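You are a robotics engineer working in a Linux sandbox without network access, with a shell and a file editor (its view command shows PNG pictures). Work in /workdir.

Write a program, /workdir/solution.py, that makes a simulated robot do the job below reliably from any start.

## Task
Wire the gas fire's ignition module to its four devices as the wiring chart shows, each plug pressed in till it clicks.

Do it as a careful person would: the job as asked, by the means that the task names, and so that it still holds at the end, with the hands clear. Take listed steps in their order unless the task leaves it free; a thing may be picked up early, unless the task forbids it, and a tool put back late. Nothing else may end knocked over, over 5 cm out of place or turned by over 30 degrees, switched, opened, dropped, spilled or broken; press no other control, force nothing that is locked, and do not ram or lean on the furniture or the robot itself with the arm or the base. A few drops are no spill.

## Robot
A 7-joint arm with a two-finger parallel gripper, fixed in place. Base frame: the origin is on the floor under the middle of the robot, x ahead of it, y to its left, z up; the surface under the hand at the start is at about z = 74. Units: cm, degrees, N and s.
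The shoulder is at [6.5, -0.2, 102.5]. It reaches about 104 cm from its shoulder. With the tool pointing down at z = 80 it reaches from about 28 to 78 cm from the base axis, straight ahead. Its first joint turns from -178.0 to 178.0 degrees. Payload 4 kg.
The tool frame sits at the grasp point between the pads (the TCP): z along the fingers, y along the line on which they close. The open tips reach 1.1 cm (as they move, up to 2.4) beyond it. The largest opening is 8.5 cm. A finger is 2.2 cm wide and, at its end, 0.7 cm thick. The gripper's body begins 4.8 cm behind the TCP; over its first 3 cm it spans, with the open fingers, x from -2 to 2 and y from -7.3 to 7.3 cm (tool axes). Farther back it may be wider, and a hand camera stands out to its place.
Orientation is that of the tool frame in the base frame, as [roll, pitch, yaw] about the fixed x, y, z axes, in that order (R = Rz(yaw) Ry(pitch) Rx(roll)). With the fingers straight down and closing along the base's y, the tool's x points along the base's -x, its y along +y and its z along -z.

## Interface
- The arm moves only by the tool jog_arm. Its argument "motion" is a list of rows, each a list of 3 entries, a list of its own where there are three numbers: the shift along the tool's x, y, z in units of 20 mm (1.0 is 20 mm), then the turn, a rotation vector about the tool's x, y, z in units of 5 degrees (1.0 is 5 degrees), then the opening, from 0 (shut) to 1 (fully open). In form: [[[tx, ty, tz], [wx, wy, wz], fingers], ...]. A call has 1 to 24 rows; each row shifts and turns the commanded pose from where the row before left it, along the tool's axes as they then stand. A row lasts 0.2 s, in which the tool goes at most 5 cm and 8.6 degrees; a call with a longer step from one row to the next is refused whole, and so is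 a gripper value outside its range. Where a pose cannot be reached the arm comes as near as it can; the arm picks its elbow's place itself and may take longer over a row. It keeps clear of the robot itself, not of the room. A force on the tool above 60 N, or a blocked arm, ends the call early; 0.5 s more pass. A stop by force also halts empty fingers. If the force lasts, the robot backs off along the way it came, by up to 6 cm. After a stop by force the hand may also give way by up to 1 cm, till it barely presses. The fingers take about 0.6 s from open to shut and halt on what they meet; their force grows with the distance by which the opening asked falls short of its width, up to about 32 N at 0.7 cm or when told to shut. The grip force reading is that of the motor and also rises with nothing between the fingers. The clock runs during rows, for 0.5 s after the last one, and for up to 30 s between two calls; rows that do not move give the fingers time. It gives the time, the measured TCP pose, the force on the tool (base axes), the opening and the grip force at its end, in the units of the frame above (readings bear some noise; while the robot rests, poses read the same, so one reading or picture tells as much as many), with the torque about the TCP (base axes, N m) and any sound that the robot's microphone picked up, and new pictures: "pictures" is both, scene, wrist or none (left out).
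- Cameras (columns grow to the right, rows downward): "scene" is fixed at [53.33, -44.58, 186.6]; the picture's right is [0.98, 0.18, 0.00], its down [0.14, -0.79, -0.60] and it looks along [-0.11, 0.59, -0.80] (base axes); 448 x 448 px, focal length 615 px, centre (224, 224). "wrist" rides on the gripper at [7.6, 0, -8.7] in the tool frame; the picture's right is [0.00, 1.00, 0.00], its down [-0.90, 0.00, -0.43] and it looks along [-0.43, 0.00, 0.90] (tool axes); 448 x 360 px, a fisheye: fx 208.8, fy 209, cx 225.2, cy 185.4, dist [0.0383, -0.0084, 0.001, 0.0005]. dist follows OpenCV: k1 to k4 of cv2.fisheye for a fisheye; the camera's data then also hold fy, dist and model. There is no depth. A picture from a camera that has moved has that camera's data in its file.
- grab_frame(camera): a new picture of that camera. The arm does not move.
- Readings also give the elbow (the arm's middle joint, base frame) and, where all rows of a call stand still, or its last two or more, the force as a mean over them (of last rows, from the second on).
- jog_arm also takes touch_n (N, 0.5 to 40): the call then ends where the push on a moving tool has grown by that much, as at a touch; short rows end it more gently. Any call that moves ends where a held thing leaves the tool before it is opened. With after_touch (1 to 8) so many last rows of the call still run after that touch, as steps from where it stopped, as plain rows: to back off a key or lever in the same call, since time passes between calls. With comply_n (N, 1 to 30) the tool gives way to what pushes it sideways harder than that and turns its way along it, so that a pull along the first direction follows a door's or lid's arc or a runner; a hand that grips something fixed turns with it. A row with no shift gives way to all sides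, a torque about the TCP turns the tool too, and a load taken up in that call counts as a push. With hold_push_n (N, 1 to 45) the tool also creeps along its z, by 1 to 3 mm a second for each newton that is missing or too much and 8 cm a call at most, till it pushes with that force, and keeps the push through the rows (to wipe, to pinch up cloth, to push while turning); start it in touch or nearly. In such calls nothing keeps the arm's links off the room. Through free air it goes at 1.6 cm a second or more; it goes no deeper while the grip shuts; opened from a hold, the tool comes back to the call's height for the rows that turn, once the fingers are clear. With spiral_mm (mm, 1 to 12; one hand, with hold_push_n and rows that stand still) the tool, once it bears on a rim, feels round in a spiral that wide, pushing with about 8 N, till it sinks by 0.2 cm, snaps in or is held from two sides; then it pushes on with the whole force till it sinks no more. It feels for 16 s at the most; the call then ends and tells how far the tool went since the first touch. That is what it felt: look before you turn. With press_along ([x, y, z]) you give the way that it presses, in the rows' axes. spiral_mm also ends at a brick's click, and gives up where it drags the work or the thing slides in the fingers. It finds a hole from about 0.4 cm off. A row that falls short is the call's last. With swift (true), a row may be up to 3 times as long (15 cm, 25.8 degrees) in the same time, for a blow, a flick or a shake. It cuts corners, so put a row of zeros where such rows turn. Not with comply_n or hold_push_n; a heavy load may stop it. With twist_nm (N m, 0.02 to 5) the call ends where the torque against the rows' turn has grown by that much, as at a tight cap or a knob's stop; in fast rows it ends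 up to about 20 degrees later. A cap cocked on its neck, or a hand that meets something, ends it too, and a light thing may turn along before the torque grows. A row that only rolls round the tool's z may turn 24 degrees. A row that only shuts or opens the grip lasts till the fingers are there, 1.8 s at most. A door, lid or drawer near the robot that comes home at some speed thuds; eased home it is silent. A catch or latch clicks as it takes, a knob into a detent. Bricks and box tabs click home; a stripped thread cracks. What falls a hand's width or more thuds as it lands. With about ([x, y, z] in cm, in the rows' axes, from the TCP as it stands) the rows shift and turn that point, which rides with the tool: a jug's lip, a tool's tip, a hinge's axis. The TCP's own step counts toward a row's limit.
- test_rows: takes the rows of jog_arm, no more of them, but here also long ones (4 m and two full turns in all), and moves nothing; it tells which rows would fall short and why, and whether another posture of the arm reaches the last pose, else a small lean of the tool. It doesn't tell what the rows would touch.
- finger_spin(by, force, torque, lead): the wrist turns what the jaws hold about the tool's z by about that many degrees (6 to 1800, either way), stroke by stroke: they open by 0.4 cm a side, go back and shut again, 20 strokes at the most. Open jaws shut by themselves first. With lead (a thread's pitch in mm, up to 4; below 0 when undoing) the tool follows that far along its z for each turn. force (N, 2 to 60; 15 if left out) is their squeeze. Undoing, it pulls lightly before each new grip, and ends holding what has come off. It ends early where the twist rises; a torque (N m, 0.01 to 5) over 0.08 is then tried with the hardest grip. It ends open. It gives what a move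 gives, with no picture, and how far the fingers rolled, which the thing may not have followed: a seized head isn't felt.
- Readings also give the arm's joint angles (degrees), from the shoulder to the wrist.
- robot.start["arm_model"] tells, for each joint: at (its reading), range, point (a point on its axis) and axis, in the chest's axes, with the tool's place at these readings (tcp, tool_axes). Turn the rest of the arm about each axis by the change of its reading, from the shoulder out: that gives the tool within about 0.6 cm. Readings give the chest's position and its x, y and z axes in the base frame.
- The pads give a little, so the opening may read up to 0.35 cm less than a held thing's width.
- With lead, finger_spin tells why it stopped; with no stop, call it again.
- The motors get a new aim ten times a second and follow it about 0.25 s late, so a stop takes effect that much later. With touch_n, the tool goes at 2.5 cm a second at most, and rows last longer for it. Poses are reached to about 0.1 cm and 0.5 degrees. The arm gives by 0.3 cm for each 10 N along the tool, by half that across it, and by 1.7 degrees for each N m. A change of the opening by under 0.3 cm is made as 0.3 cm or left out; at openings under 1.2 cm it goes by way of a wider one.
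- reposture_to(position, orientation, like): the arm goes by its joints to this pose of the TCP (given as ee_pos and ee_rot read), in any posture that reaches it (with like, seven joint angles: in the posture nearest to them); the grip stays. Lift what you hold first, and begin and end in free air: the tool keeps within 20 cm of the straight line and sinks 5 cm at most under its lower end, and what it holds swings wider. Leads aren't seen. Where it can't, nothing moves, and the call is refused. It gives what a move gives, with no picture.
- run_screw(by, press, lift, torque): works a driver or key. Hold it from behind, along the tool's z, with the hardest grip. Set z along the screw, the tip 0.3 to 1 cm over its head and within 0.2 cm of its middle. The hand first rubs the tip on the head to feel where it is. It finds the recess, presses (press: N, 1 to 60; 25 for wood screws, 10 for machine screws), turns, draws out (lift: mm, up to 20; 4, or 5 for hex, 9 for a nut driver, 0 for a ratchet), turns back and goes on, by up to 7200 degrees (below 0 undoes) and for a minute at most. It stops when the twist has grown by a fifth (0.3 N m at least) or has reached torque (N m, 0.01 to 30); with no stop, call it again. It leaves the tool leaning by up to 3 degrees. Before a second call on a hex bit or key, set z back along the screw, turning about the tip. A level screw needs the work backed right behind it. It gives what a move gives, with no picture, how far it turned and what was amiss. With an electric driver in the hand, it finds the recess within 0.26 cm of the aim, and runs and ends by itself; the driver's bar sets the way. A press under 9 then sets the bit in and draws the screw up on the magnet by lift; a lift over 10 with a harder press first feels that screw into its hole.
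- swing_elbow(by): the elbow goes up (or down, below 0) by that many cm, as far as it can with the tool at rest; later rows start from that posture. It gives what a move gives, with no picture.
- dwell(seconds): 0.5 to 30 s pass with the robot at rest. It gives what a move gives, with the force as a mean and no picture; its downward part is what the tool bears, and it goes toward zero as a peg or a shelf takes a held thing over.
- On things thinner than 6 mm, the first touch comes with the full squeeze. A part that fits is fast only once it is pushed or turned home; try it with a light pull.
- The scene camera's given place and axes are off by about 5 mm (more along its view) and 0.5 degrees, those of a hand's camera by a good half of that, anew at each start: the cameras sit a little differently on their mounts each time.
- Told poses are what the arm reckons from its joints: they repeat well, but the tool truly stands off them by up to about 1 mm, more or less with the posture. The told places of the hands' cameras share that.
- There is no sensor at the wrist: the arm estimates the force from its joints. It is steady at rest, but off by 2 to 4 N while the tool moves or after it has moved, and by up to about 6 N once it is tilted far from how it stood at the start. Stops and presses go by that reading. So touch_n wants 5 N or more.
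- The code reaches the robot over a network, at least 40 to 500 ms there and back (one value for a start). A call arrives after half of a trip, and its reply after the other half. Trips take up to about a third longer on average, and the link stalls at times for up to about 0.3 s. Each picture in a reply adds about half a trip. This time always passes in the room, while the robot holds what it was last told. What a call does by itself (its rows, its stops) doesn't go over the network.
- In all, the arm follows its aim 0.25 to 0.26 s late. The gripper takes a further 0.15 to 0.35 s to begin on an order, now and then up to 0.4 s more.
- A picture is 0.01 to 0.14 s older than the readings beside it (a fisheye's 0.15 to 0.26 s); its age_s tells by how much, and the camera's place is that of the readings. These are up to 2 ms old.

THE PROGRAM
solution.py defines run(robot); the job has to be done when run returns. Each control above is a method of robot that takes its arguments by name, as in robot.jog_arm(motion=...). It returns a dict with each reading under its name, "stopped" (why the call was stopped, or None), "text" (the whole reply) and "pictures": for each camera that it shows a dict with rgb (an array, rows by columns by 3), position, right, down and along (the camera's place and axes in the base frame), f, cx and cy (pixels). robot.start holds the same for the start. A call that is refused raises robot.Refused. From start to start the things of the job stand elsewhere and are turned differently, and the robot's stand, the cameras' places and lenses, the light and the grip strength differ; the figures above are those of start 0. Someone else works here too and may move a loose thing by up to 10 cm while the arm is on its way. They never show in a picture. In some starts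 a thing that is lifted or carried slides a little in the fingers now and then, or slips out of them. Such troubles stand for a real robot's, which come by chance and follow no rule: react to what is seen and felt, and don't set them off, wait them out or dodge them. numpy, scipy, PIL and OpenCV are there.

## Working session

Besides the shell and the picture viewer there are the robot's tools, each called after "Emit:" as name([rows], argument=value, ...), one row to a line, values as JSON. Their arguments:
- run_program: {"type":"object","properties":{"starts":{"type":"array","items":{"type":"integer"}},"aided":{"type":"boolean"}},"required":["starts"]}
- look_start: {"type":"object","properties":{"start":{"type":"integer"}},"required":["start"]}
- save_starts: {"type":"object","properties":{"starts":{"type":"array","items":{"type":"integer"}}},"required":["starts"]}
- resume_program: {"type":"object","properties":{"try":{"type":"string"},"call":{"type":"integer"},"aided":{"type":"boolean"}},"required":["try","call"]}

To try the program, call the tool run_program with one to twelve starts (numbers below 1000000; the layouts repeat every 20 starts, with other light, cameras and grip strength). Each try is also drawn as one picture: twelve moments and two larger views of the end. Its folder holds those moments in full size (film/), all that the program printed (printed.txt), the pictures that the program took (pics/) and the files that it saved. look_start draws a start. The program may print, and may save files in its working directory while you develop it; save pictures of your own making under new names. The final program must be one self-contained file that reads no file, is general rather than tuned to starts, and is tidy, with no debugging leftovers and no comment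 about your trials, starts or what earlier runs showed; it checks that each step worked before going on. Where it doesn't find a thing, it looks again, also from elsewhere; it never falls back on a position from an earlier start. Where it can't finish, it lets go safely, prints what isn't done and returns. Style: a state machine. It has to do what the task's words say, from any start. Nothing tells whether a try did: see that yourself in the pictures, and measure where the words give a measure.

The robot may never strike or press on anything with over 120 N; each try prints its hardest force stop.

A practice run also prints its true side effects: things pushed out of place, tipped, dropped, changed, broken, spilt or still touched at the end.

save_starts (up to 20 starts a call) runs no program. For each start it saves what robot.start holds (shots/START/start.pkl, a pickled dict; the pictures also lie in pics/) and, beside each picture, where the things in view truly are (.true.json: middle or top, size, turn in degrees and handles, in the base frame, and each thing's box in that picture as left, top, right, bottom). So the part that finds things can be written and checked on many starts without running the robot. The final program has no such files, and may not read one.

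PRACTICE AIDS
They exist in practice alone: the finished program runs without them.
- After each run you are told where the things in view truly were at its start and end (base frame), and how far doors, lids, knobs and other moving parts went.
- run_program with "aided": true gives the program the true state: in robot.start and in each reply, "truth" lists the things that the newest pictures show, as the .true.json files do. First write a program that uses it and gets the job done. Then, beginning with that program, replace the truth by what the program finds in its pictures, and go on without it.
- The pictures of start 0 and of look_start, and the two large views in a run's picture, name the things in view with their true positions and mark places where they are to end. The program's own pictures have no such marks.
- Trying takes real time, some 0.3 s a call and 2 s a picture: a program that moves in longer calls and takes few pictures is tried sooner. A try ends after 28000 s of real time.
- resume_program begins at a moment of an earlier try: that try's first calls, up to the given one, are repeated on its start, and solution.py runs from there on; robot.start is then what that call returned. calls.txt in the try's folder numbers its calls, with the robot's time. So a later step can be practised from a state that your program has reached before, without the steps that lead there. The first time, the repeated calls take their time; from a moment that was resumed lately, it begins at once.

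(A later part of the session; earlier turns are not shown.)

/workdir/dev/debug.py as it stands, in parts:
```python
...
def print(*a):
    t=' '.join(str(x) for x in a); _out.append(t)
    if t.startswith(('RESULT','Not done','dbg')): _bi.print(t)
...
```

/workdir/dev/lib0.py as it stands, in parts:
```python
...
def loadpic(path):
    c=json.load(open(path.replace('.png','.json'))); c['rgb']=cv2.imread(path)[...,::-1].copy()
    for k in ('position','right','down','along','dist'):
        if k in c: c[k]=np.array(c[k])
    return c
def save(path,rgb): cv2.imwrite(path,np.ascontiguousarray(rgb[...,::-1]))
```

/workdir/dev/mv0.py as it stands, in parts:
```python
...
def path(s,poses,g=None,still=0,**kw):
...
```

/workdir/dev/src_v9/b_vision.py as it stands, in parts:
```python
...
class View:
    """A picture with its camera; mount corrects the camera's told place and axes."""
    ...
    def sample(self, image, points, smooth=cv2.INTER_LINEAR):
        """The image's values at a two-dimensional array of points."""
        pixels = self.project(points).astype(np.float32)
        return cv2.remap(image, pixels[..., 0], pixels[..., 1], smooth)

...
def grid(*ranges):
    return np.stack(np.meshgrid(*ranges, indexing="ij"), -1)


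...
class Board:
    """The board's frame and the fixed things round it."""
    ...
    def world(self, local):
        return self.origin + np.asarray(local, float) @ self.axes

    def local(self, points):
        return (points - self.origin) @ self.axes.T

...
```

```bash
cd /workdir && cat src/b_vision.py
```

```text
# ---------------------------------------------------------------- pictures

class View:
    """A picture with its camera; mount corrects the camera's told place and axes."""

    def __init__(self, picture, mount=np.zeros(6)):
        told = np.array([picture["right"], picture["down"], picture["along"]], float)
        self.rgb = np.asarray(picture["rgb"])
        self.position = np.asarray(picture["position"], float) + mount[:3] @ told
        self.axes = Rotation.from_rotvec(mount[3:]).as_matrix() @ told
        self.focal = np.array([picture["f"], picture.get("fy", picture["f"])])
        self.middle = np.array([picture["cx"], picture["cy"]]) - 0.5
        self.dist = picture.get("dist")
        self._masks = None

    def _stretch(self, angle):
        return np.polyval([*self.dist[::-1], 1.0], angle * angle)

    def project(self, points):
        q = (points - self.position) @ self.axes.T
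        if self.dist is None:
            return self.middle + self.focal * q[..., :2] / np.maximum(q[..., 2:], 1e-6)
        radius = np.hypot(q[..., 0], q[..., 1]) + 1e-9
        angle = np.arctan2(radius, q[..., 2])
        scale = angle * self._stretch(angle) / radius
        return self.middle + self.focal * q[..., :2] * scale[..., None]

    def rays(self, pixels):
        xy = (pixels - self.middle) / self.focal
        if self.dist is None:
            return unit(np.dstack([xy[None], np.ones((1, len(xy)))])[0]) @ self.axes
        radius = np.linalg.norm(xy, axis=-1, keepdims=True) + 1e-9
        angle = radius
        for _ in range(6):
            angle = radius / self._stretch(angle)
        return np.concatenate([xy / radius * np.sin(angle), np.cos(angle)], -1) @ self.axes

    def sample(self, image, points, smooth=cv2.INTER_LINEAR):
        """The image's values at a two-dimensional array of points."""
        pixels = self.project(points).astype(np.float32)
        return cv2.remap(image, pixels[..., 0], pixels[..., 1], smooth)

    def shows(self, points):
        """Which points fall into the picture, clear of the open fingers."""
        pixels = self.project(points)
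        x, y = pixels[..., 0], pixels[..., 1]
        rows, columns = self.rgb.shape[:2]
        inside = (x > 3) & (x < columns - 4) & (y > 3) & (y < rows - 4)
        if self.dist is None:
            return inside
        across, down = np.abs(x - self.middle[0]), y - self.middle[1]
        clear = (down < 28) | ((across < 60) & (down < 116)) | ((across > 118) & (down < 70))
        return inside & clear & (np.hypot(across, down) < 212)

    def mask(self, colour):
        """How much of each pixel has a lead's colour, from 0 to 1."""
        if self._masks is None:
            image = self.rgb.astype(np.float32)
            top, spread = image.max(2), np.ptp(image, axis=2)
            pale = (top > 60) & (top < 245) & (spread < 0.3 * top)
            if pale.sum() > 500:
                tint = np.median(image[pale] / top[pale, None], axis=0)
                image = image * (tint.max() / tint)
            r, g, b = image.transpose(2, 0, 1)
            top = image.max(2) + 8
            warmth = (g - b) / (np.abs(r - b) + 4)

            def ramp(value, low, high):
                return np.clip((value - low) / (high - low), 0, 1).astype(np.float32)

            self._masks = {
                "red": ramp((r - np.maximum(g, b)) / top, 0.1, 0.48) * ramp(warmth, 0.27, 0.17),
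                "yellow": ramp((np.minimum(r, g) - b) / top, 0.1, 0.46) * ramp(warmth, 0.52, 0.62)
                * ramp(warmth, 1.2, 1.05),
                "blue": ramp((b - r) / top, 0.16, 0.55) * ramp((b - g) / top, 0.04, 0.12),
                "green": ramp((g - r) / top, 0.1, 0.42) * ramp((g - b) / top, 0.02, 0.08)}
        return self._masks[colour]

    def cover(self, colour, points, radius):
        """The share of that colour within a radius (cm) of each point."""
        sums = cv2.integral(self.mask(colour))
        pixels = self.project(points) + 0.5
        half = np.maximum(radius * self.focal[0] / np.linalg.norm(points - self.position, axis=-1), 0.6)
        x0, x1, y0, y1 = (np.clip(np.rint(pixels[..., k] + sign * half), 0, sums.shape[1 - k] - 1)
                          .astype(int) for k in (0, 1) for sign in (-1, 1))
        total = sums[y1, x1] - sums[y0, x1] - sums[y1, x0] + sums[y0, x0]
        return total / np.maximum((x1 - x0) * (y1 - y0), 1)


def agreed_cover(views, colour, points, radius):
    """The cover that the views of each point agree on, and their number; a few may be blocked."""
    shown = np.array([view.shows(points) for view in views])
    covers = np.sort(np.where(shown, [view.cover(colour, points, radius) for view in views], 1.0), axis=0)
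    count = shown.sum(0)
    return np.take_along_axis(covers, np.maximum(count - 1, 0)[None] // 3, 0)[0] * (count > 0), count


def open_views(views, colour, place):
    """The views in which nothing hides a plug at that place."""
    return [view for view in views if view.shows(place) and view.cover(colour, place, 0.55) > 0.5]


def grid(*ranges):
    return np.stack(np.meshgrid(*ranges, indexing="ij"), -1)


# ---------------------------------------------------------------- the board

class Board:
    """The board's frame and the fixed things round it."""

    def __init__(self, x, y, table, azimuth):
        self.origin = np.array([x, y, table])
        self.azimuth = azimuth
        self.axes = np.array([level(azimuth), level(azimuth + 90.0), UP])

    def world(self, local):
        return self.origin + np.asarray(local, float) @ self.axes

    def local(self, points):
        return (points - self.origin) @ self.axes.T

    def socket(self, index):
        return self.world([0.0, SOCKET_V[index], SOCKET_H])

    def sockets(self):
        return np.array([self.socket(k) for k in range(len(SOCKET_V))])

    def distance(self, points, filled=()):
        """From points to the board's parts, the plugs in it, the chart and the table's ends."""
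        plugs = [[[-0.9, SOCKET_V[k] - 0.9, 0], [0.9, SOCKET_V[k] + 0.9, SOCKET_H + 4.3]] for k in filled]
        q = self.local(points)
        least = np.minimum(CHART_U + CHART_LEAN * q[..., 2] - q[..., 0], 60.0 - np.abs(q[..., 1]))
        for low, high in [*BOARD_PARTS, *np.array(plugs)]:
            outside = np.maximum(low - q, q - high)
            gap = np.linalg.norm(np.maximum(outside, 0), axis=-1) + np.minimum(outside.max(-1), 0)
            least = np.minimum(least, gap)
        return least

    def hand_clearance(self, pose, filled, balls=HAND):
        centres = hand_centres(pose, balls)
        gap = np.minimum(self.distance(centres, filled), centres[..., 2] - self.origin[2] + 0.5)
        return (gap - balls[:, 3]).min(-1)


def hand_centres(pose, balls=HAND):
    return np.asarray(pose.p)[..., None, :] + balls[:, :3] @ np.swapaxes(pose.axes, -1, -2)


def ring_response(grey, step):
    """High where a dark dot has white all round it; step is the size of a pixel."""
    grey = cv2.GaussianBlur(grey, (0, 0), 0.1 / step)
    around = [cv2.warpAffine(grey, np.float32([[1, 0, x], [0, 1, y]]), grey.shape[::-1])
              for x, y, _ in level(np.arange(0.0, 360.0, 45.0)) * 0.6 / step]
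    return np.clip(np.min(around, axis=0) - grey, 0, 50)


def find_board(view):
    """The board whose row of sockets best explains the rings in a picture, or None."""
    step, corner = 0.15, np.array([-30.0, -80.0])
    points = grid(np.arange(corner[0], 90, step), np.arange(corner[1], 80, step), [TABLE_Z + SOCKET_H])[:, :, 0]
    response = ring_response(view.sample(view.rgb, points, cv2.INTER_CUBIC).min(2).astype(np.float32), step)
    blurred = cv2.GaussianBlur(response, (0, 0), 1.5)
    cells = np.argwhere((blurred == cv2.dilate(blurred, np.ones((9, 9)))) & (response > 12))
    cells = cells[np.argsort(-blurred[tuple(cells.T)])[:200]]
    dots, strength = corner + cells * step, response[tuple(cells.T)]
    spans = np.linalg.norm(dots[:, None] - dots, axis=-1)
    best, board = 0.0, None
    for half in SOCKET_V[:3]:
        for i, j in np.argwhere(np.triu(np.abs(spans - 2 * half) < 0.3 + 0.04 * half)):
            middle, left = (dots[i] + dots[j]) / 2, (dots[i] - dots[j]) / (2 * half)
            misses = np.linalg.norm((middle + np.outer(SOCKET_V, left))[:, None] - dots, axis=-1)
            hit = misses.min(1) < 0.55
            score = strength[misses.argmin(1)][hit].sum()
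            if hit.sum() >= 6 and score > best:
                away = np.array([left[1], -left[0]])
                best, board = score, Board(*middle, TABLE_Z, heading(away * np.sign(away @ middle)))
    return board


def find_ring(view, guess, reach):
    """The pixel of the socket's middle within reach of a guess, or None."""
    step = 0.04
    offsets = np.arange(-int((reach + 1) / step), int((reach + 1) / step) + 1) * step
    points = guess + grid(offsets, offsets, [0.0])[:, :, 0]
    if not view.shows(points[::10, ::10]).all() or unit(guess - view.position)[2] > -0.6:
        return None
    grey = view.sample(view.rgb, points, cv2.INTER_CUBIC).mean(2).astype(np.float32)
    radius = np.linalg.norm(grid(np.arange(-21, 22), np.arange(-21, 22)), axis=-1) * step
    core = np.clip((0.36 - radius) / step + 0.5, 0, 1)
    ring = np.clip((0.16 - np.abs(radius - 0.64)) / step + 0.5, 0, 1)
    match = cv2.filter2D(grey, -1, (ring / ring.sum() - core / core.sum()).astype(np.float32))
    likely = (ring_response(grey, step) > 18) & (np.linalg.norm(points - guess, axis=-1) < reach)
    i, j = np.unravel_index(np.argmax(match * likely), match.shape)
    if not likely[i, j] or match[i, j] < match[i - 1:i + 2, j - 1:j + 2].max():
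        return None
    fine = [(after - before) / (2 * (2 * match[i, j] - after - before) + 1e-9)
            for before, after in ((match[i - 1, j], match[i + 1, j]), (match[i, j - 1], match[i, j + 1]))]
    return view.project(points[i, j] + step * np.array([*fine, 0.0]))


def calibrate(pictures, board):
    """Fits the board and the hand camera's mount to the sockets in several pictures."""
    x = np.array([*board.origin, board.azimuth, *np.zeros(6)])
    for reach in (1.2, 0.5):
        seen = [(n, k, find_ring(View(picture, x[4:]), socket, reach))
                for n, picture in enumerate(pictures) for k, socket in enumerate(Board(*x[:4]).sockets())]
        seen = [entry for entry in seen if entry[2] is not None]
        if len(seen) < 14 or len({n for n, _, _ in seen}) < 3:
            return None

        def errors(x):
            sockets, sway = Board(*x[:4]).sockets(), x[10:].reshape(-1, 3)
            pixels = [View(picture, x[4:10]).project(sockets + shift) for picture, shift in zip(pictures, sway)]
            return np.concatenate([*((pixels[n][k] - pixel) / 0.2 for n, k, pixel in seen),
                                   (x[2:3] - TABLE_Z) / 0.02, x[4:7] / 0.3, x[7:10] / 0.006, x[10:] / 0.04])

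        fit = least_squares(errors, np.r_[x, np.zeros(3 * len(pictures))], loss="soft_l1", x_scale="jac")
        x = fit.x[:10]
    if np.median(np.abs(fit.fun[:2 * len(seen)])) > 2:
        return None
    return Board(*x[:4]), x[4:]


# ---------------------------------------------------------------- the plugs

class Plug(namedtuple("Plug", "colour centre axes match")):
    """A plug's body. The columns of axes: towards the pin, to the side, to the top."""

    @property
    def direction(self):
        return self.axes[:, 0]

    @property
    def dip(self):
        return np.degrees(np.arcsin(np.clip(-self.direction[2], -1, 1)))

    def along(self, distance):
        return self.centre + np.multiply.outer(distance, self.direction)

    def reversed(self):
        return self._replace(axes=self.axes * [-1, -1, 1])


def plug_axes(azimuth, dip, roll=0.0):
    return Rotation.from_euler("ZYX", [azimuth, dip, roll], degrees=True).as_matrix()


class Patch:
    """The pixels of one view round a plug, to compare with the outline of its model."""
    CORNERS = grid([-1, 1], [-1, 1], [-1, 1]).reshape(-1, 3) * (BODY_HALF - 0.08)

    def __init__(self, view, plug, margin):
        self.eye = view.position
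        self.range = np.linalg.norm(plug.centre - self.eye)
        sight = (plug.centre - self.eye) / self.range
        side = unit(np.cross(sight, view.axes[1]))
        self.basis = np.array([side, np.cross(sight, side), sight])
        self.pixel = self.range / view.focal[0]
        span = np.arange(-int(5 / self.pixel), int(5 / self.pixel) + 1)
        pixels = np.rint(view.project(plug.centre)).astype(int) + grid(span, span).reshape(-1, 2)
        pixels = pixels[((pixels >= 0) & (pixels < view.rgb.shape[1::-1])).all(1)]
        self.xy = self.flat(self.eye + view.rays(pixels))
        near = self.gaps(plug.centre, plug.axes)[0] < margin
        self.xy = self.xy[near]
        self.seen = view.mask(plug.colour)[pixels[near, 1], pixels[near, 0]]
        others = sum(view.mask(colour) for colour in COLOURS if colour != plug.colour)
        self.weight = 1 - np.minimum(others[pixels[near, 1], pixels[near, 0]], 1) * (self.seen < 0.5)

    def flat(self, points):
        q = (points - self.eye) @ self.basis.T
        return q[..., :2] * self.range / q[..., 2:]

    def rod(self, start, end, radii):
        a, b = self.flat(np.array([start, end]))
        share = np.clip((self.xy - a) @ (b - a) / ((b - a) @ (b - a) + 1e-9), 0, 1)
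        return np.linalg.norm(self.xy - a - np.outer(share, b - a), axis=1) - np.interp(share, (0, 1), radii)

    def gaps(self, centre, axes):
        """Each pixel's distance from the coloured outline, and from that of the body alone."""
        corners = self.flat(centre + self.CORNERS @ axes.T)
        hull = corners[cv2.convexHull(corners.astype(np.float32), returnPoints=False)[:, 0]]
        edges = np.roll(hull, -1, axis=0) - hull
        normals = unit(edges[:, ::-1] * [1, -1])
        body = (self.xy @ normals.T - (hull * normals).sum(1)).max(1) - 0.08
        root, tip, back, end = (centre + s * axes[:, 0] for s in
                                (BODY_HALF[0] + 0.15, PIN_TIP - 0.25, -BODY_HALF[0], SLEEVE_END - 0.3))
        whole = np.minimum(body, self.rod(back, end, (0.44, 0.22)))
        if (self.eye - root) @ axes[:, 0] > 0:
            whole = np.maximum(whole, -self.rod(root, tip, (0.2, 0.2)))
        return whole, body

    def errors(self, centre, axes):
        drawn = 0.5 - 0.5 * np.tanh(self.gaps(centre, axes)[0] / (0.9 * self.pixel))
        return (drawn - self.seen) * self.weight

    def match(self, centre, axes):
        """1 where the body is coloured and its surroundings are not, 0 where they look alike."""
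        whole, body = self.gaps(centre, axes)
        inner = (body < -0.5 * self.pixel) * self.weight
        outer = (whole > 0.7 * self.pixel) & (body < 0.3 + self.pixel)
        return inner @ self.seen / max(inner.sum(), 1) - outer @ self.seen / max(outer.sum(), 1)


def fit_plug(views, guess, shift=(1.0, 1.0, 1.0), turn=(25.0, 20.0, 30.0), margin=0.9):
    """Moves a guess onto the pictures; shift and turn say how far it may be off, in its own axes."""
    patches = [Patch(view, guess, margin) for view in views]
    leeway = np.r_[shift, np.radians(turn)]

    def placed(x):
        x = x * leeway
        return guess.centre + guess.axes @ x[:3], guess.axes @ Rotation.from_rotvec(x[3:]).as_matrix()

    def errors(x):
        return np.concatenate([*(patch.errors(*placed(x)) for patch in patches), 0.6 * x])

    fit = least_squares(errors, np.full(6, 0.01), max_nfev=30, ftol=1e-4, method="lm")
    centre, axes = placed(fit.x)
    return Plug(guess.colour, centre, axes, min(patch.match(centre, axes) for patch in patches))


def plug_at(views, colour, place):
    """The plug of that colour near a place, however it lies."""
    turns = grid(np.arange(0.0, 360.0, 10.0), np.arange(-20.0, 91.0, 10.0)).reshape(-1, 2)
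    directions = level(turns[:, 0]) * np.cos(np.radians(turns[:, 1:])) - UP * np.sin(np.radians(turns[:, 1:]))
    stations = np.array([-3.2, -2.2, -1.1, 0.0, 1.1, 2.3])
    guesses = []
    for slide in (-0.6, 0.0, 0.6):
        points = place + (stations + slide)[:, None, None] * directions
        thin = np.mean([view.cover(colour, points, 0.2) for view in views], axis=0)
        thick = np.mean([view.cover(colour, points, 0.6) for view in views], axis=0)
        scores = np.array([0.7, 0.7, 0, 0, 0, -1.2]) @ thin + np.array([0, -0.5, 1, 1, 1, 0]) @ thick
        guesses += [(score, place + slide * direction, turn, direction)
                    for score, direction, turn in zip(scores, directions, turns)]
    guesses.sort(key=lambda guess: -guess[0])
    other = next(guess for guess in guesses if guess[3] @ guesses[0][3] < 0.5)
    fits = [fit_plug(views, Plug(colour, centre, plug_axes(*turn, roll), 0.0))
            for _, centre, turn, _ in (guesses[0], other) for roll in (0.0, 40.0)]
    patches = [Patch(view, fits[0], 2.5) for view in views]
    return min(fits, key=lambda plug: sum((patch.errors(plug.centre, plug.axes) ** 2).sum() for patch in patches))


def find_plugs(views, board, colour, filled):
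    """The loose plugs of one colour that at least two views show."""
    local = grid(np.arange(-12, 40, 0.6), np.arange(-54, 54, 0.6), np.arange(0.65, 8, 0.6)).reshape(-1, 3)
    points = board.world(local)
    first = np.max([view.cover(colour, points, 0.55) * view.shows(points) for view in views], axis=0)
    points = points[first > 0.6]
    score, count = agreed_cover(views, colour, points, 0.55)
    score[(count < 2) | (board.distance(points, filled) < 0.2) & (board.local(points)[:, 0] < 10)] = 0
    plugs = []
    for _ in range(5):
        if not score.size or score.max() < 0.6:
            break
        near = np.linalg.norm(points - points[score.argmax()], axis=1) < 2.2
        weight = np.where(near, np.maximum(score - 0.55, 0), 0) ** 2
        place = weight @ points / weight.sum()
        score[near] = 0
        if len(open_views(views, colour, place)) < 2:
            continue
        plug = plug_at(open_views(views, colour, place), colour, place)
        known = [other.centre for other in plugs] + [board.socket(k) + FACE_FRONT * UP for k in filled]
        if plug.match > 0.55 and all(np.linalg.norm(plug.centre - centre) > 1.2 for centre in known):
            plugs.append(plug)
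    return sorted(plugs, key=lambda plug: -plug.match)[:2]


def top_face(view, plug):
    """Where a held plug's top face begins and ends, and how far its nose is off to the side.

    All three are measured from the given plug's middle. None if no plug is seen there."""
    step = 0.04
    along, across = np.arange(-4.0, 6.0, step), np.arange(-1.2, 1.21, step)
    points = plug.centre + grid(along, across, [BODY_HALF[2]])[:, :, 0] @ plug.axes.T
    coloured = view.sample(view.mask(plug.colour), points)
    filled = coloured[:, np.abs(across) < 0.45].mean(1)
    span = int(0.3 / step)
    drop = np.convolve(filled, np.r_[-np.ones(span), np.ones(span)] / span, "same")
    body = np.convolve(filled, np.r_[np.zeros(5 * span), np.ones(5 * span)] / (5 * span), "same")
    edges = np.where((along > -0.5) & (along < 5.5) & (body > 0.35), drop, 0)
    if edges.max() < 0.25:
        return None
    front = peak(edges, 0.7)
    nose = coloured[int(front - 0.6 / step):int(front - 0.15 / step)].mean(0)
    window = np.convolve(nose, np.ones(int(2 * BODY_HALF[1] / step)), "same")
    nose = nose * (np.abs(across - across[window.argmax()]) < BODY_HALF[1] + 0.2)
    shade = np.log(view.sample(view.rgb.astype(np.float32), points)[:, np.abs(across) < 0.4].mean(1) + 8)
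    change = np.linalg.norm(np.gradient(shade, axis=0), axis=1)[::-1]
    front = along[0] + step * (front - 0.5)
    rear = along[-1] - step * peak(change * (np.abs(front - along[::-1] - 2.75) < 0.65), 0.55)
    return np.array([front, rear, nose @ across / nose.sum()])


def lead_at_pin(view, plug):
    """Whether a lead lies across a held plug's pin, where the plug would come down on it.

    A lead that only passes close to the camera looks too thick for that."""
    zone = grid(np.arange(0.0, 4.2, 0.06), np.arange(-2.1, 2.11, 0.06), [BODY_HALF[2]])[:, :, 0]
    disc = cv2.getStructuringElement(cv2.MORPH_ELLIPSE, (11, 11))
    thin = sum(cv2.morphologyEx(view.sample(view.mask(colour), plug.centre + zone @ plug.axes.T),
                                cv2.MORPH_TOPHAT, disc) > 0.6 for colour in COLOURS)
    return thin[(np.abs(zone[..., 0] - 2.3) < 0.55) & (np.abs(zone[..., 1]) < 0.7)].mean() > 0.05


def peak(values, share):
    """The middle of the first hump that reaches that share of the highest one."""
    first = np.argmax(values >= share * values.max())
    last = first + np.argmax(values[first:] < share * values.max())
    return np.average(np.arange(first, last), weights=values[first:last] - 0.99 * share * values.max())


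def trace_lead(views, board, colour, start, direction, end=None):
    """Follows a lead from a plug's sleeve, a centimetre at a step, keeping the likeliest courses.

    end is the sleeve of its other plug, if that is known. Returns the course and how well it is seen."""
    images = [np.minimum(cv2.GaussianBlur(cv2.dilate(view.mask(colour), np.ones((2, 2))), (0, 0), 1.0) / 0.5, 1)
              for view in views]
    bends = np.array([(0.0, 0.0)] + [(bend, side) for bend, count in ((8, 6), (17, 10), (30, 12))
                                     for side in np.arange(count) * 360.0 / count])
    fan = level(bends[:, 1]) * np.sin(np.radians(bends[:, :1])) + UP * np.cos(np.radians(bends[:, :1]))
    courses, directions, scores = start[None, None], direction[None], np.zeros(1)
    for left in range(LEAD_LENGTH - 1, -1, -1):
        first = unit(np.cross(directions, [0.36, 0.48, 0.8]) + 1e-6)
        turned = fan @ np.stack([first, np.cross(directions, first), directions], 1)
        points = courses[:, -1:] + turned
        seen = np.sort([view.sample(image, points) * view.shows(points) for view, image in zip(views, images)], axis=0)
        missed = sum(view.shows(points) for view in views) - seen.sum(0)
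        gain = (seen[-2] + 0.5 * seen[:-2].sum(0)) / 1.5 - 0.2 * missed - 0.3 * (bends[:, 0] / 30) ** 2
        local = board.local(points)
        gain -= 2.0 * np.maximum(0.05 - local[..., 2], 0) * (local[..., 0] > TABLE_EDGE_U)
        if end is not None:
            gain -= np.maximum(np.linalg.norm(points - end, axis=-1) - left - 1.0, 0)
        total = (scores[:, None] + gain).ravel()
        order = np.argsort(-total)
        cells = np.rint(np.concatenate([points / 0.35, turned / 0.45], -1)).reshape(-1, 6)[order]
        keep = order[np.sort(np.unique(cells @ 311.0 ** np.arange(6), return_index=True)[1])[:500]]
        courses = np.concatenate([courses[keep // len(bends)], points.reshape(-1, 1, 3)[keep]], 1)
        directions, scores = turned.reshape(-1, 3)[keep], total[keep]
    return courses[0], scores[0] / LEAD_LENGTH


def unbroken(views, colour, course, k):
    """How well a lead shows all along its course near a point; little where another lies over it."""
    along = unit(np.gradient(course, axis=0)[k])
    points = course[k] + grid(np.arange(-1.2, 1.21, 0.1), np.arange(-0.6, 0.61, 0.1)) @ [along, np.cross(UP, along)]
    return np.mean([view.sample(view.mask(colour), points).max(1).min()
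                    for view in views if view.shows(course[k])] or [0.0])
```

View /workdir/v/a.png

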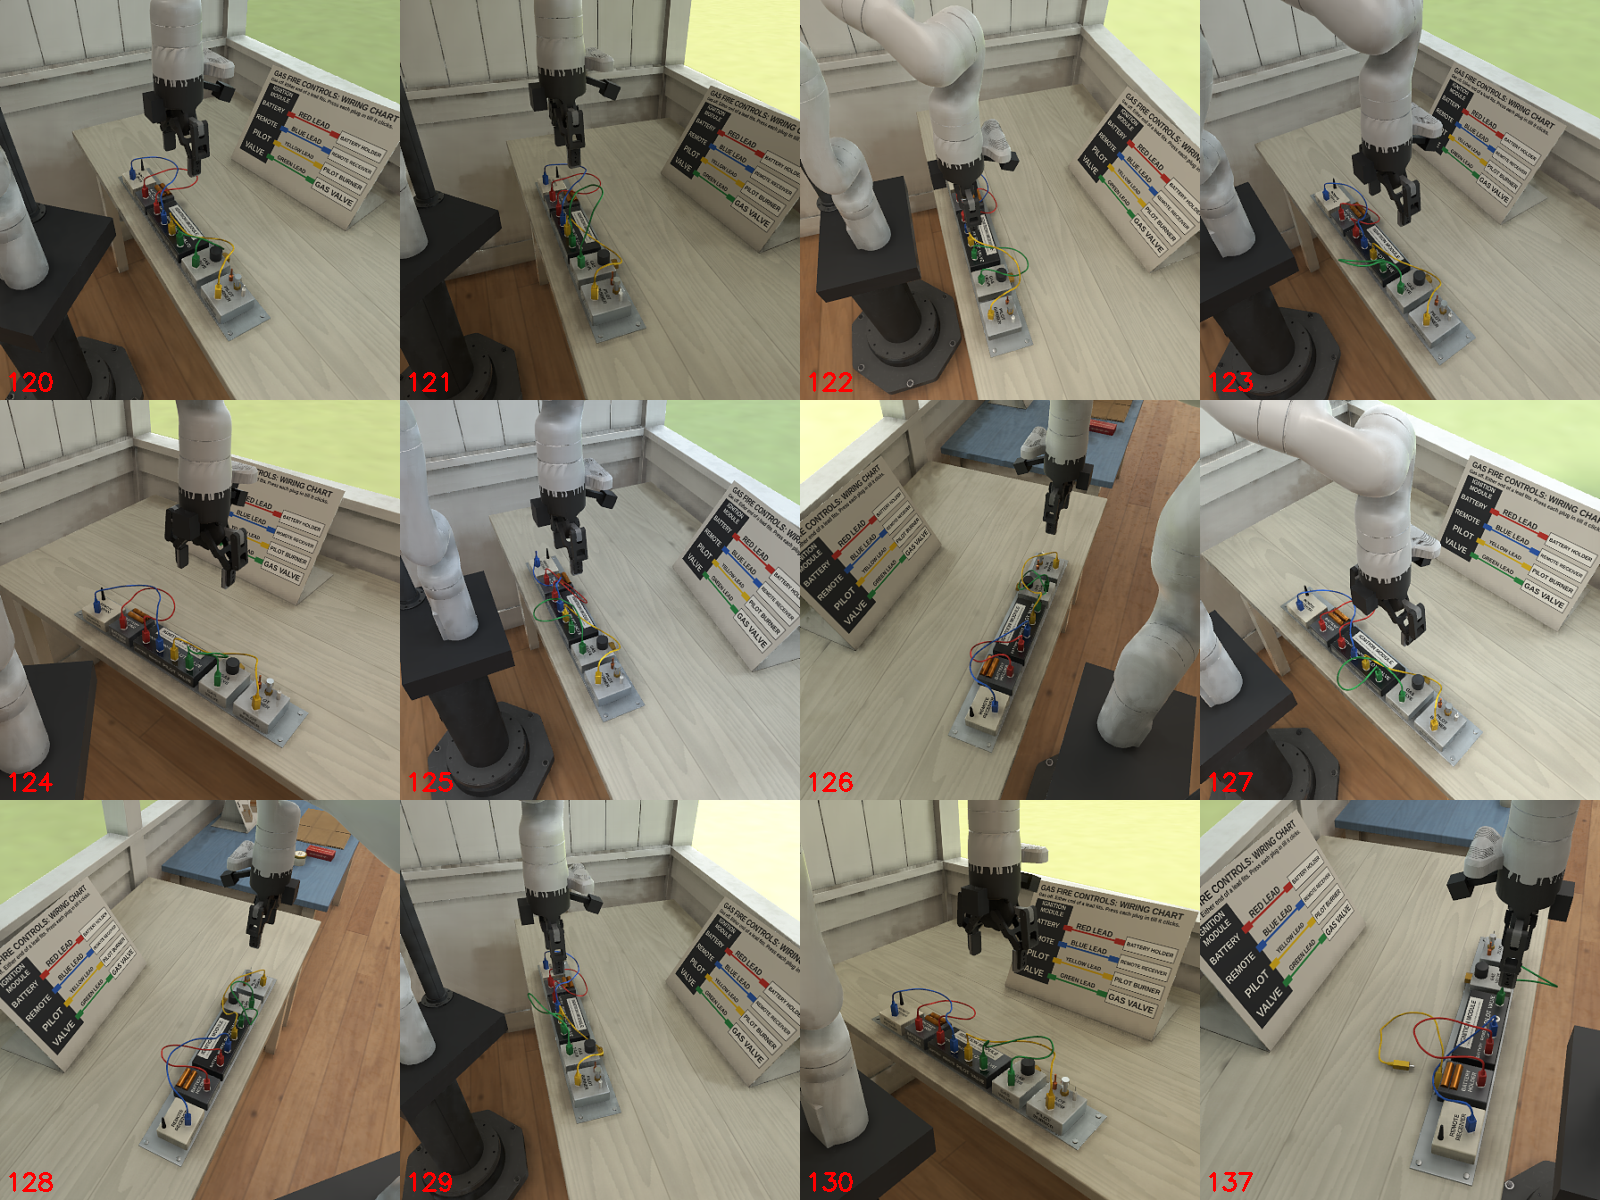

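```bash
cd /workdir && cat runs/031_start137/printed.txt; python3 dev/cal.py 031_start137; cat dev/cal.py; cat dev/lib0.py; cat build.sh; cat dev/pre_x.py; sed -n 295,440p runs/031_start137/calls.txt | cut -c1-170
```

```text
take: the jaws missed the plug
choose: no yellow plug within reach
choose: no yellow plug within reach
choose: no yellow plug within reach
choose: no yellow plug within reach
Not done: the yellow plug is not in the pilot burner socket.
Not done: the yellow plug is not in the module PILOT socket.
job.board=Board(*[31.298, -4.953, 74.001, -0.063]); job.mount=np.array([-0.16568, -0.10955, 0.0481, -0.0018, -0.00263, -0.00119])
# cal.py RUN: board and mount from the saved pictures of a final-build run
import sys,glob; sys.path.insert(0,'/workdir/dev'); sys.path.insert(0,'/workdir')
import lib0,numpy as np,solution as S
fs=sorted(glob.glob(f'/workdir/runs/{sys.argv[1]}/pics/*_wrist.png'))[1:8]
P=[lib0.loadpic(f) for f in fs]; b=S.find_board(S.View(P[0])); b,m=S.calibrate(P[1:],b)
print(f'job.board=Board(*{[round(float(x),3) for x in (*b.origin,b.azimuth)]}); job.mount=np.array({m.round(5).tolist()})')
import numpy as np, cv2, pickle, json
from scipy.spatial.transform import Rotation as Rot

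def unit(v):
    v=np.asarray(v,float); return v/np.linalg.norm(v)
def cam_axes(c): return np.array([c['right'],c['down'],c['along']],float)
def project(c,P):
    q=(np.asarray(P,float)-np.asarray(c['position']))@cam_axes(c).T
    if 'dist' not in c:
        return np.stack([c['cx']+c['f']*q[...,0]/q[...,2],c['cy']+c['f']*q[...,1]/q[...,2]],-1)
    r=np.hypot(q[...,0],q[...,1])+1e-9; t=np.arctan2(r,q[...,2]); k=c['dist']; t2=t*t
    d=t*(1+t2*(k[0]+t2*(k[1]+t2*(k[2]+t2*k[3]))))/r
    return np.stack([c['cx']+c['f']*d*q[...,0],c['cy']+c['fy']*d*q[...,1]],-1)
def ray(c,uv):
    uv=np.asarray(uv,float)
    x=(uv[...,0]-c['cx'])/c['f']; y=(uv[...,1]-c['cy'])/c.get('fy',c['f'])
    if 'dist' not in c: q=np.stack([x,y,np.ones_like(x)],-1)
    else:
        d=np.hypot(x,y)+1e-9; t=d.copy(); k=c['dist']
        for _ in range(8):
            t2=t*t; t=d/(1+t2*(k[0]+t2*(k[1]+t2*(k[2]+t2*k[3]))))
        q=np.stack([x/d*np.sin(t),y/d*np.sin(t),np.cos(t)],-1)
    q=q@cam_axes(c); return q/np.linalg.norm(q,axis=-1,keepdims=True)
def on_plane(c,uv,z):
    d=ray(c,uv); p=np.asarray(c['position'])
    return p+d*((z-p[2])/d[...,2])[...,None]
def topview(c,z,o,ex,ey,w,h,res):
    i,j=np.meshgrid(np.arange(w),np.arange(h))
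    P=np.array([o[0],o[1],z])+i[...,None]*res*np.array([*ex,0])+j[...,None]*res*np.array([*ey,0])
    uv=project(c,P).astype(np.float32)
    return cv2.remap(c['rgb'],uv[...,0]-.5,uv[...,1]-.5,cv2.INTER_CUBIC)
def start(s): return pickle.load(open(f'/workdir/shots/{s}/start.pkl','rb'))
def loadpic(path):
    c=json.load(open(path.replace('.png','.json'))); c['rgb']=cv2.imread(path)[...,::-1].copy()
    for k in ('position','right','down','along','dist'):
        if k in c: c[k]=np.array(c[k])
    return c
def save(path,rgb): cv2.imwrite(path,np.ascontiguousarray(rgb[...,::-1]))
#!/bin/bash
cd /workdir; cat src/*.py > solution.py
if [ "$1" != final ]; then cat dev/debug.py >> solution.py; echo "VERBOSE=${1:-0}" >> solution.py; [ -n "$2" ] && cat $2 >> solution.py; fi
python3 -c "import solution"
def PRE(job):
    job.board=Board(*[31.177, -24.924, 74.004, -0.002]); job.mount=np.array([0.2182, -0.08968, 0.14186, -0.00147, -0.0, 0.00442])
    job.filled.update({6:'green',5:'green'}); job.leans.update({6:-134.,5:76.}); job.scene=1
    job.arm.opening=2.2
    job.find_board=lambda: job.survey
    job.choose=lambda: None
295 824.9 s jog_arm
296 827.0 s jog_arm
297 828.6 s jog_arm
298 830.6 s jog_arm
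299 835.1 s jog_arm
300 837.1 s jog_arm
301 839.4 s jog_arm
302 873.2 s jog_arm
303 873.5 s test_rows
304 874.8 s jog_arm
305 876.1 s jog_arm
306 878.3 s jog_arm
307 880.1 s jog_arm
308 886.3 s jog_arm
309 887.5 s jog_arm
310 891.5 s jog_arm
311 893.5 s jog_arm
312 895.5 s jog_arm
313 897.6 s jog_arm
314 899.7 s jog_arm
315 904.1 s reposture_to
316 914.5 s jog_arm
317 916.6 s jog_arm
318 918.6 s jog_arm
319 920.7 s jog_arm
320 922.7 s jog_arm
321 924.4 s jog_arm
322 926.4 s jog_arm
323 930.9 s jog_arm
324 932.9 s jog_arm
325 935.1 s jog_arm
326 962.6 s jog_arm
327 964.6 s jog_arm
328 966.2 s jog_arm
329 976.5 s jog_arm
330 978.3 s jog_arm
331 984.4 s jog_arm
332 985.8 s jog_arm
333 987.6 s jog_arm
334 989.6 s jog_arm
335 991.6 s jog_arm
336 993.7 s jog_arm
337 995.7 s jog_arm
338 998.5 s reposture_to
339 1003.6 s jog_arm
340 1005.6 s jog_arm
341 1007.7 s jog_arm
342 1009.7 s jog_arm
343 1011.8 s jog_arm
344 1013.4 s jog_arm
345 1015.4 s jog_arm
346 1019.9 s jog_arm
347 1021.9 s jog_arm
348 1024.2 s jog_arm
349 1031.8 s jog_arm
350 1033.8 s jog_arm
351 1035.9 s jog_arm
352 1037.9 s jog_arm
353 1040.0 s jog_arm
354 1041.6 s jog_arm
355 1043.7 s jog_arm
356 1048.1 s jog_arm
357 1050.2 s jog_arm
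358 1052.4 s jog_arm
359 1060.0 s jog_arm
360 1062.1 s jog_arm
361 1064.1 s jog_arm
362 1066.1 s jog_arm
363 1068.2 s jog_arm
364 1069.8 s jog_arm
365 1071.9 s jog_arm
366 1076.3 s jog_arm
367 1078.4 s jog_arm
368 1080.6 s jog_arm
369 1088.5 s jog_arm
370 1090.6 s jog_arm
371 1092.7 s jog_arm
372 1094.7 s jog_arm
373 1096.8 s jog_arm
374 1098.7 s jog_arm
375 1100.8 s jog_arm
376 1105.4 s jog_arm
377 1107.4 s jog_arm
378 1109.7 s jog_arm
379 1112.7 s reposture_to
380 1120.2 s jog_arm
381 1122.3 s jog_arm
382 1124.3 s jog_arm
383 1126.4 s jog_arm
384 1128.4 s jog_arm
385 1130.1 s jog_arm
386 1132.1 s jog_arm
387 1136.6 s jog_arm
388 1138.6 s jog_arm
389 1140.8 s jog_arm
390 1168.2 s jog_arm
391 1171.2 s jog_arm
392 1173.2 s jog_arm
393 1174.8 s jog_arm
394 1185.9 s jog_arm
395 1187.7 s jog_arm
396 1193.7 s jog_arm
397 1194.9 s jog_arm
398 1198.1 s jog_arm
399 1201.1 s jog_arm
400 1203.2 s jog_arm
401 1205.2 s jog_arm
402 1207.2 s jog_arm
403 1209.3 s jog_arm
404 1219.0 s jog_arm
405 1221.0 s jog_arm
406 1223.1 s jog_arm
407 1225.2 s jog_arm
408 1227.2 s jog_arm
409 1228.9 s jog_arm
410 1231.0 s jog_arm
411 1235.5 s jog_arm
412 1237.5 s jog_arm
413 1239.8 s jog_arm
414 1272.8 s jog_arm
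415 1275.0 s jog_arm
416 1276.8 s jog_arm
417 1286.5 s jog_arm
418 1288.1 s jog_arm
419 1294.2 s jog_arm
420 1295.4 s jog_arm
421 1297.4 s jog_arm
422 1299.4 s jog_arm
423 1301.5 s jog_arm
424 1303.5 s jog_arm
425 1305.6 s jog_arm
426 1308.5 s reposture_to
427 1316.3 s jog_arm
```

```bash
cd /workdir && ls runs/031_start137/pics/*_wrist.png | sed 's/.*\///' | tr '\n' ' ' | cut -c1-6000; echo; tail -5 runs/031_start137/calls.txt
cat > dev/an137.py <<'EOF'
import sys,glob; sys.path.insert(0,'/workdir/dev'); sys.path.insert(0,'/workdir')
import lib0,numpy as np,cv2,solution as S
fs=sorted(glob.glob('/workdir/runs/031_start137/pics/*_wrist.png'))
board=S.Board(*[31.298, -4.953, 74.001, -0.063])
for f in fs[-125:]:
    c=lib0.loadpic(f); print(f[-13:-10], board.local(c['position']).round(0), end=' | ')
EOF
python3 dev/an137.py
```

```text
000_wrist.png 002_wrist.png 004_wrist.png 005_wrist.png 007_wrist.png 008_wrist.png 010_wrist.png 011_wrist.png 014_wrist.png 016_wrist.png 017_wrist.png 018_wrist.png 020_wrist.png 023_wrist.png 035_wrist.png 042_wrist.png 044_wrist.png 060_wrist.png 062_wrist.png 063_wrist.png 064_wrist.png 065_wrist.png 067_wrist.png 078_wrist.png 091_wrist.png 097_wrist.png 098_wrist.png 113_wrist.png 114_wrist.png 115_wrist.png 116_wrist.png 118_wrist.png 122_wrist.png 132_wrist.png 135_wrist.png 141_wrist.png 142_wrist.png 157_wrist.png 158_wrist.png 159_wrist.png 160_wrist.png 161_wrist.png 162_wrist.png 173_wrist.png 175_wrist.png 176_wrist.png 177_wrist.png 178_wrist.png 179_wrist.png 189_wrist.png 195_wrist.png 196_wrist.png 211_wrist.png 212_wrist.png 213_wrist.png 214_wrist.png 215_wrist.png 216_wrist.png 227_wrist.png 229_wrist.png 230_wrist.png 231_wrist.png 232_wrist.png 235_wrist.png 244_wrist.png 247_wrist.png 250_wrist.png 256_wrist.png 257_wrist.png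 271_wrist.png 272_wrist.png 273_wrist.png 274_wrist.png 275_wrist.png 276_wrist.png 286_wrist.png 292_wrist.png 293_wrist.png 306_wrist.png 307_wrist.png 308_wrist.png 309_wrist.png 310_wrist.png 311_wrist.png 313_wrist.png 314_wrist.png 315_wrist.png 316_wrist.png 317_wrist.png 318_wrist.png 319_wrist.png 320_wrist.png 321_wrist.png 331_wrist.png 332_wrist.png 333_wrist.png 334_wrist.png 335_wrist.png 337_wrist.png 339_wrist.png 340_wrist.png 341_wrist.png 342_wrist.png 343_wrist.png 344_wrist.png 345_wrist.png 346_wrist.png 347_wrist.png 348_wrist.png 357_wrist.png 358_wrist.png 359_wrist.png 360_wrist.png 361_wrist.png 363_wrist.png 364_wrist.png 365_wrist.png 366_wrist.png 368_wrist.png 369_wrist.png 370_wrist.png 371_wrist.png 372_wrist.png 373_wrist.png 382_wrist.png 383_wrist.png 384_wrist.png 385_wrist.png 386_wrist.png 388_wrist.png 389_wrist.png 390_wrist.png 391_wrist.png 392_wrist.png 393_wrist.png 394_wrist.png 395_wrist.png 396_wrist.png 397_wrist.png 398_wrist.png 400_wrist.png 401_wrist.png 402_wrist.png 403_wrist.png 404_wrist.png 405_wrist.png 406_wrist.png 407_wrist.png 408_wrist.png 409_wrist.png 410_wrist.png 411_wrist.png 412_wrist.png 413_wrist.png 414_wrist.png 415_wrist.png 416_wrist.png 417_wrist.png 418_wrist.png 419_wrist.png 421_wrist.png 422_wrist.png 423_wrist.png 424_wrist.png 425_wrist.png 426_wrist.png 427_wrist.png 428_wrist.png 429_wrist.png 431_wrist.png 432_wrist.png 433_wrist.png 434_wrist.png 435_wrist.png 436_wrist.png 437_wrist.png 438_wrist.png 439_wrist.png 440_wrist.png 451_wrist.png 452_wrist.png 453_wrist.png 454_wrist.png 455_wrist.png 456_wrist.png 457_wrist.png 458_wrist.png 459_wrist.png 460_wrist.png 461_wrist.png 462_wrist.png 464_wrist.png 465_wrist.png 466_wrist.png 474_wrist.png 476_wrist.png 477_wrist.png 478_wrist.png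 479_wrist.png 

423 1301.5 s jog_arm
424 1303.5 s jog_arm
425 1305.6 s jog_arm
426 1308.5 s reposture_to
427 1316.3 s jog_arm
276 [24. -3. 16.] | 286 [18. 18. 14.] | 292 [  5. -10.  13.] | 293 [  5. -10.  12.] | 306 [ 23. -21.  33.] | 307 [22.  0. 33.] | 308 [23. 21. 33.] | 309 [ 7. 11. 33.] | 310 [  7. -11.  33.] | 311 [ 23. -21.  33.] | 313 [22.  0. 33.] | 314 [23. 21. 33.] | 315 [ 7. 11. 33.] | 316 [  7. -11.  33.] | 317 [  7. -24.  30.] | 318 [ 20. -38.  33.] | 319 [20. 38. 33.] | 320 [ 7. 24. 30.] | 321 [ 7.  0. 30.] | 331 [23. 21. 33.] | 332 [22.  0. 33.] | 333 [ 23. -21.  33.] | 334 [  7. -11.  33.] | 335 [ 7. 11. 33.] | 337 [23. 21. 33.] | 339 [22.  0. 33.] | 340 [ 23. -21.  33.] | 341 [  7. -11.  33.] | 342 [ 7. 11. 33.] | 343 [ 7. 24. 30.] | 344 [20. 38. 33.] | 345 [ 19. -38.  33.] | 346 [  7. -24.  30.] | 347 [ 7.  0. 30.] | 348 [ 7. 13. 18.] | 357 [23. 21. 33.] | 358 [22. -0. 33.] | 359 [ 23. -21.  33.] | 360 [  7. -11.  33.] | 361 [ 7. 11. 33.] | 363 [23. 21. 33.] | 364 [22. -0. 33.] | 365 [ 23. -21.  33.] | 366 [  7. -11.  33.] | 368 [ 7. 11. 33.] | 369 [ 7. 24. 30.] | 370 [20. 38. 33.] | 371 [ 20. -38.  33.] | 372 [  7. -24.  30.] | 373 [ 7.  0. 30.] | 382 [23. 21. 33.] | 383 [22. -0. 33.] | 384 [ 23. -21.  33.] | 385 [  7. -11.  33.] | 386 [ 7. 11. 33.] | 388 [23. 21. 33.] | 389 [22. -0. 33.] | 390 [ 22. -21.  33.] | 391 [  7. -11.  33.] | 392 [ 7. 11. 33.] | 393 [ 7. 24. 30.] | 394 [20. 38. 33.] | 395 [ 20. -38.  32.] | 396 [  7. -24.  30.] | 397 [ 7. -0. 30.] | 398 [ 23. -21.  33.] | 400 [22.  0. 33.] | 401 [23. 21. 33.] | 402 [ 7. 11. 33.] | 403 [  7. -11.  33.] | 404 [  7. -24.  30.] | 405 [ 20. -38.  33.] | 406 [20. 38. 32.] | 407 [ 7. 24. 31.] | 408 [ 7.  0. 30.] | 409 [23. 21. 33.] | 410 [22. -0. 33.] | 411 [ 23. -21.  33.] | 412 [  7. -11.  33.]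 | 413 [ 7. 11. 33.] | 414 [ 7. 24. 30.] | 415 [20. 38. 33.] | 416 [ 20. -38.  32.] | 417 [  7. -24.  30.] | 418 [ 7.  0. 30.] | 419 [23. 21. 32.] | 421 [22. -0. 33.] | 422 [ 23. -21.  33.] | 423 [  7. -11.  33.] | 424 [ 7. 11. 33.] | 425 [ 7. 24. 30.] | 426 [20. 38. 33.] | 427 [ 19. -38.  32.] | 428 [  7. -24.  30.] | 429 [ 7.  0. 30.] | 431 [ 23. -21.  33.] | 432 [22.  0. 33.] | 433 [23. 21. 33.] | 434 [ 7. 11. 33.] | 435 [  7. -11.  33.] | 436 [  7. -24.  30.] | 437 [ 20. -38.  33.] | 438 [20. 38. 33.] | 439 [ 7. 24. 31.] | 440 [ 7.  0. 30.] | 451 [23. 21. 33.] | 452 [22. -0. 33.] | 453 [ 23. -21.  33.] | 454 [  7. -11.  33.] | 455 [ 7. 11. 33.] | 456 [23. 21. 33.] | 457 [22.  0. 33.] | 458 [ 23. -21.  33.] | 459 [  7. -11.  33.] | 460 [ 7. 11. 33.] | 461 [ 7. 24. 30.] | 462 [20. 38. 33.] | 464 [ 20. -38.  33.] | 465 [  7. -24.  30.] | 466 [ 7. -0. 30.] | 474 [23. 21. 33.] | 476 [22.  0. 33.] | 477 [ 23. -21.  33.] | 478 [  7. -11.  33.] | 479 [ 7. 11. 33.] | 
```

```bash
cd /workdir && cat > dev/an137.py <<'EOF'
import sys,glob; sys.path.insert(0,'/workdir/dev'); sys.path.insert(0,'/workdir')
import lib0,numpy as np,cv2,solution as S
board=S.Board(*[31.298, -4.953, 74.001, -0.063]); mount=np.array([-0.16568, -0.10955, 0.0481, -0.0018, -0.00263, -0.00119])
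def P(n): return lib0.loadpic(f'/workdir/runs/031_start137/pics/{n:03d}_wrist.png')
def top(n,h=0.6):
    v=S.View(P(n),mount)
    pts=board.world(S.grid(np.arange(30,-8,-0.08),np.arange(32,-12,-0.08),[h])[:,:,0])
    im=v.sample(v.rgb,pts,cv2.INTER_CUBIC).copy(); cv2.putText(im,str(n),(5,25),0,0.8,(255,0,0),2); return im
ns=[int(a) for a in sys.argv[1:]]
ims=[top(n) for n in ns]
while len(ims)%3: ims.append(ims[0]*0)
lib0.save('/workdir/v/a.png',np.vstack([np.hstack(ims[i:i+3]) for i in range(0,len(ims),3)]))
EOF
python3 dev/an137.py 214 274 309 335 361 386 434 455 479
```

```text
(no output)
```

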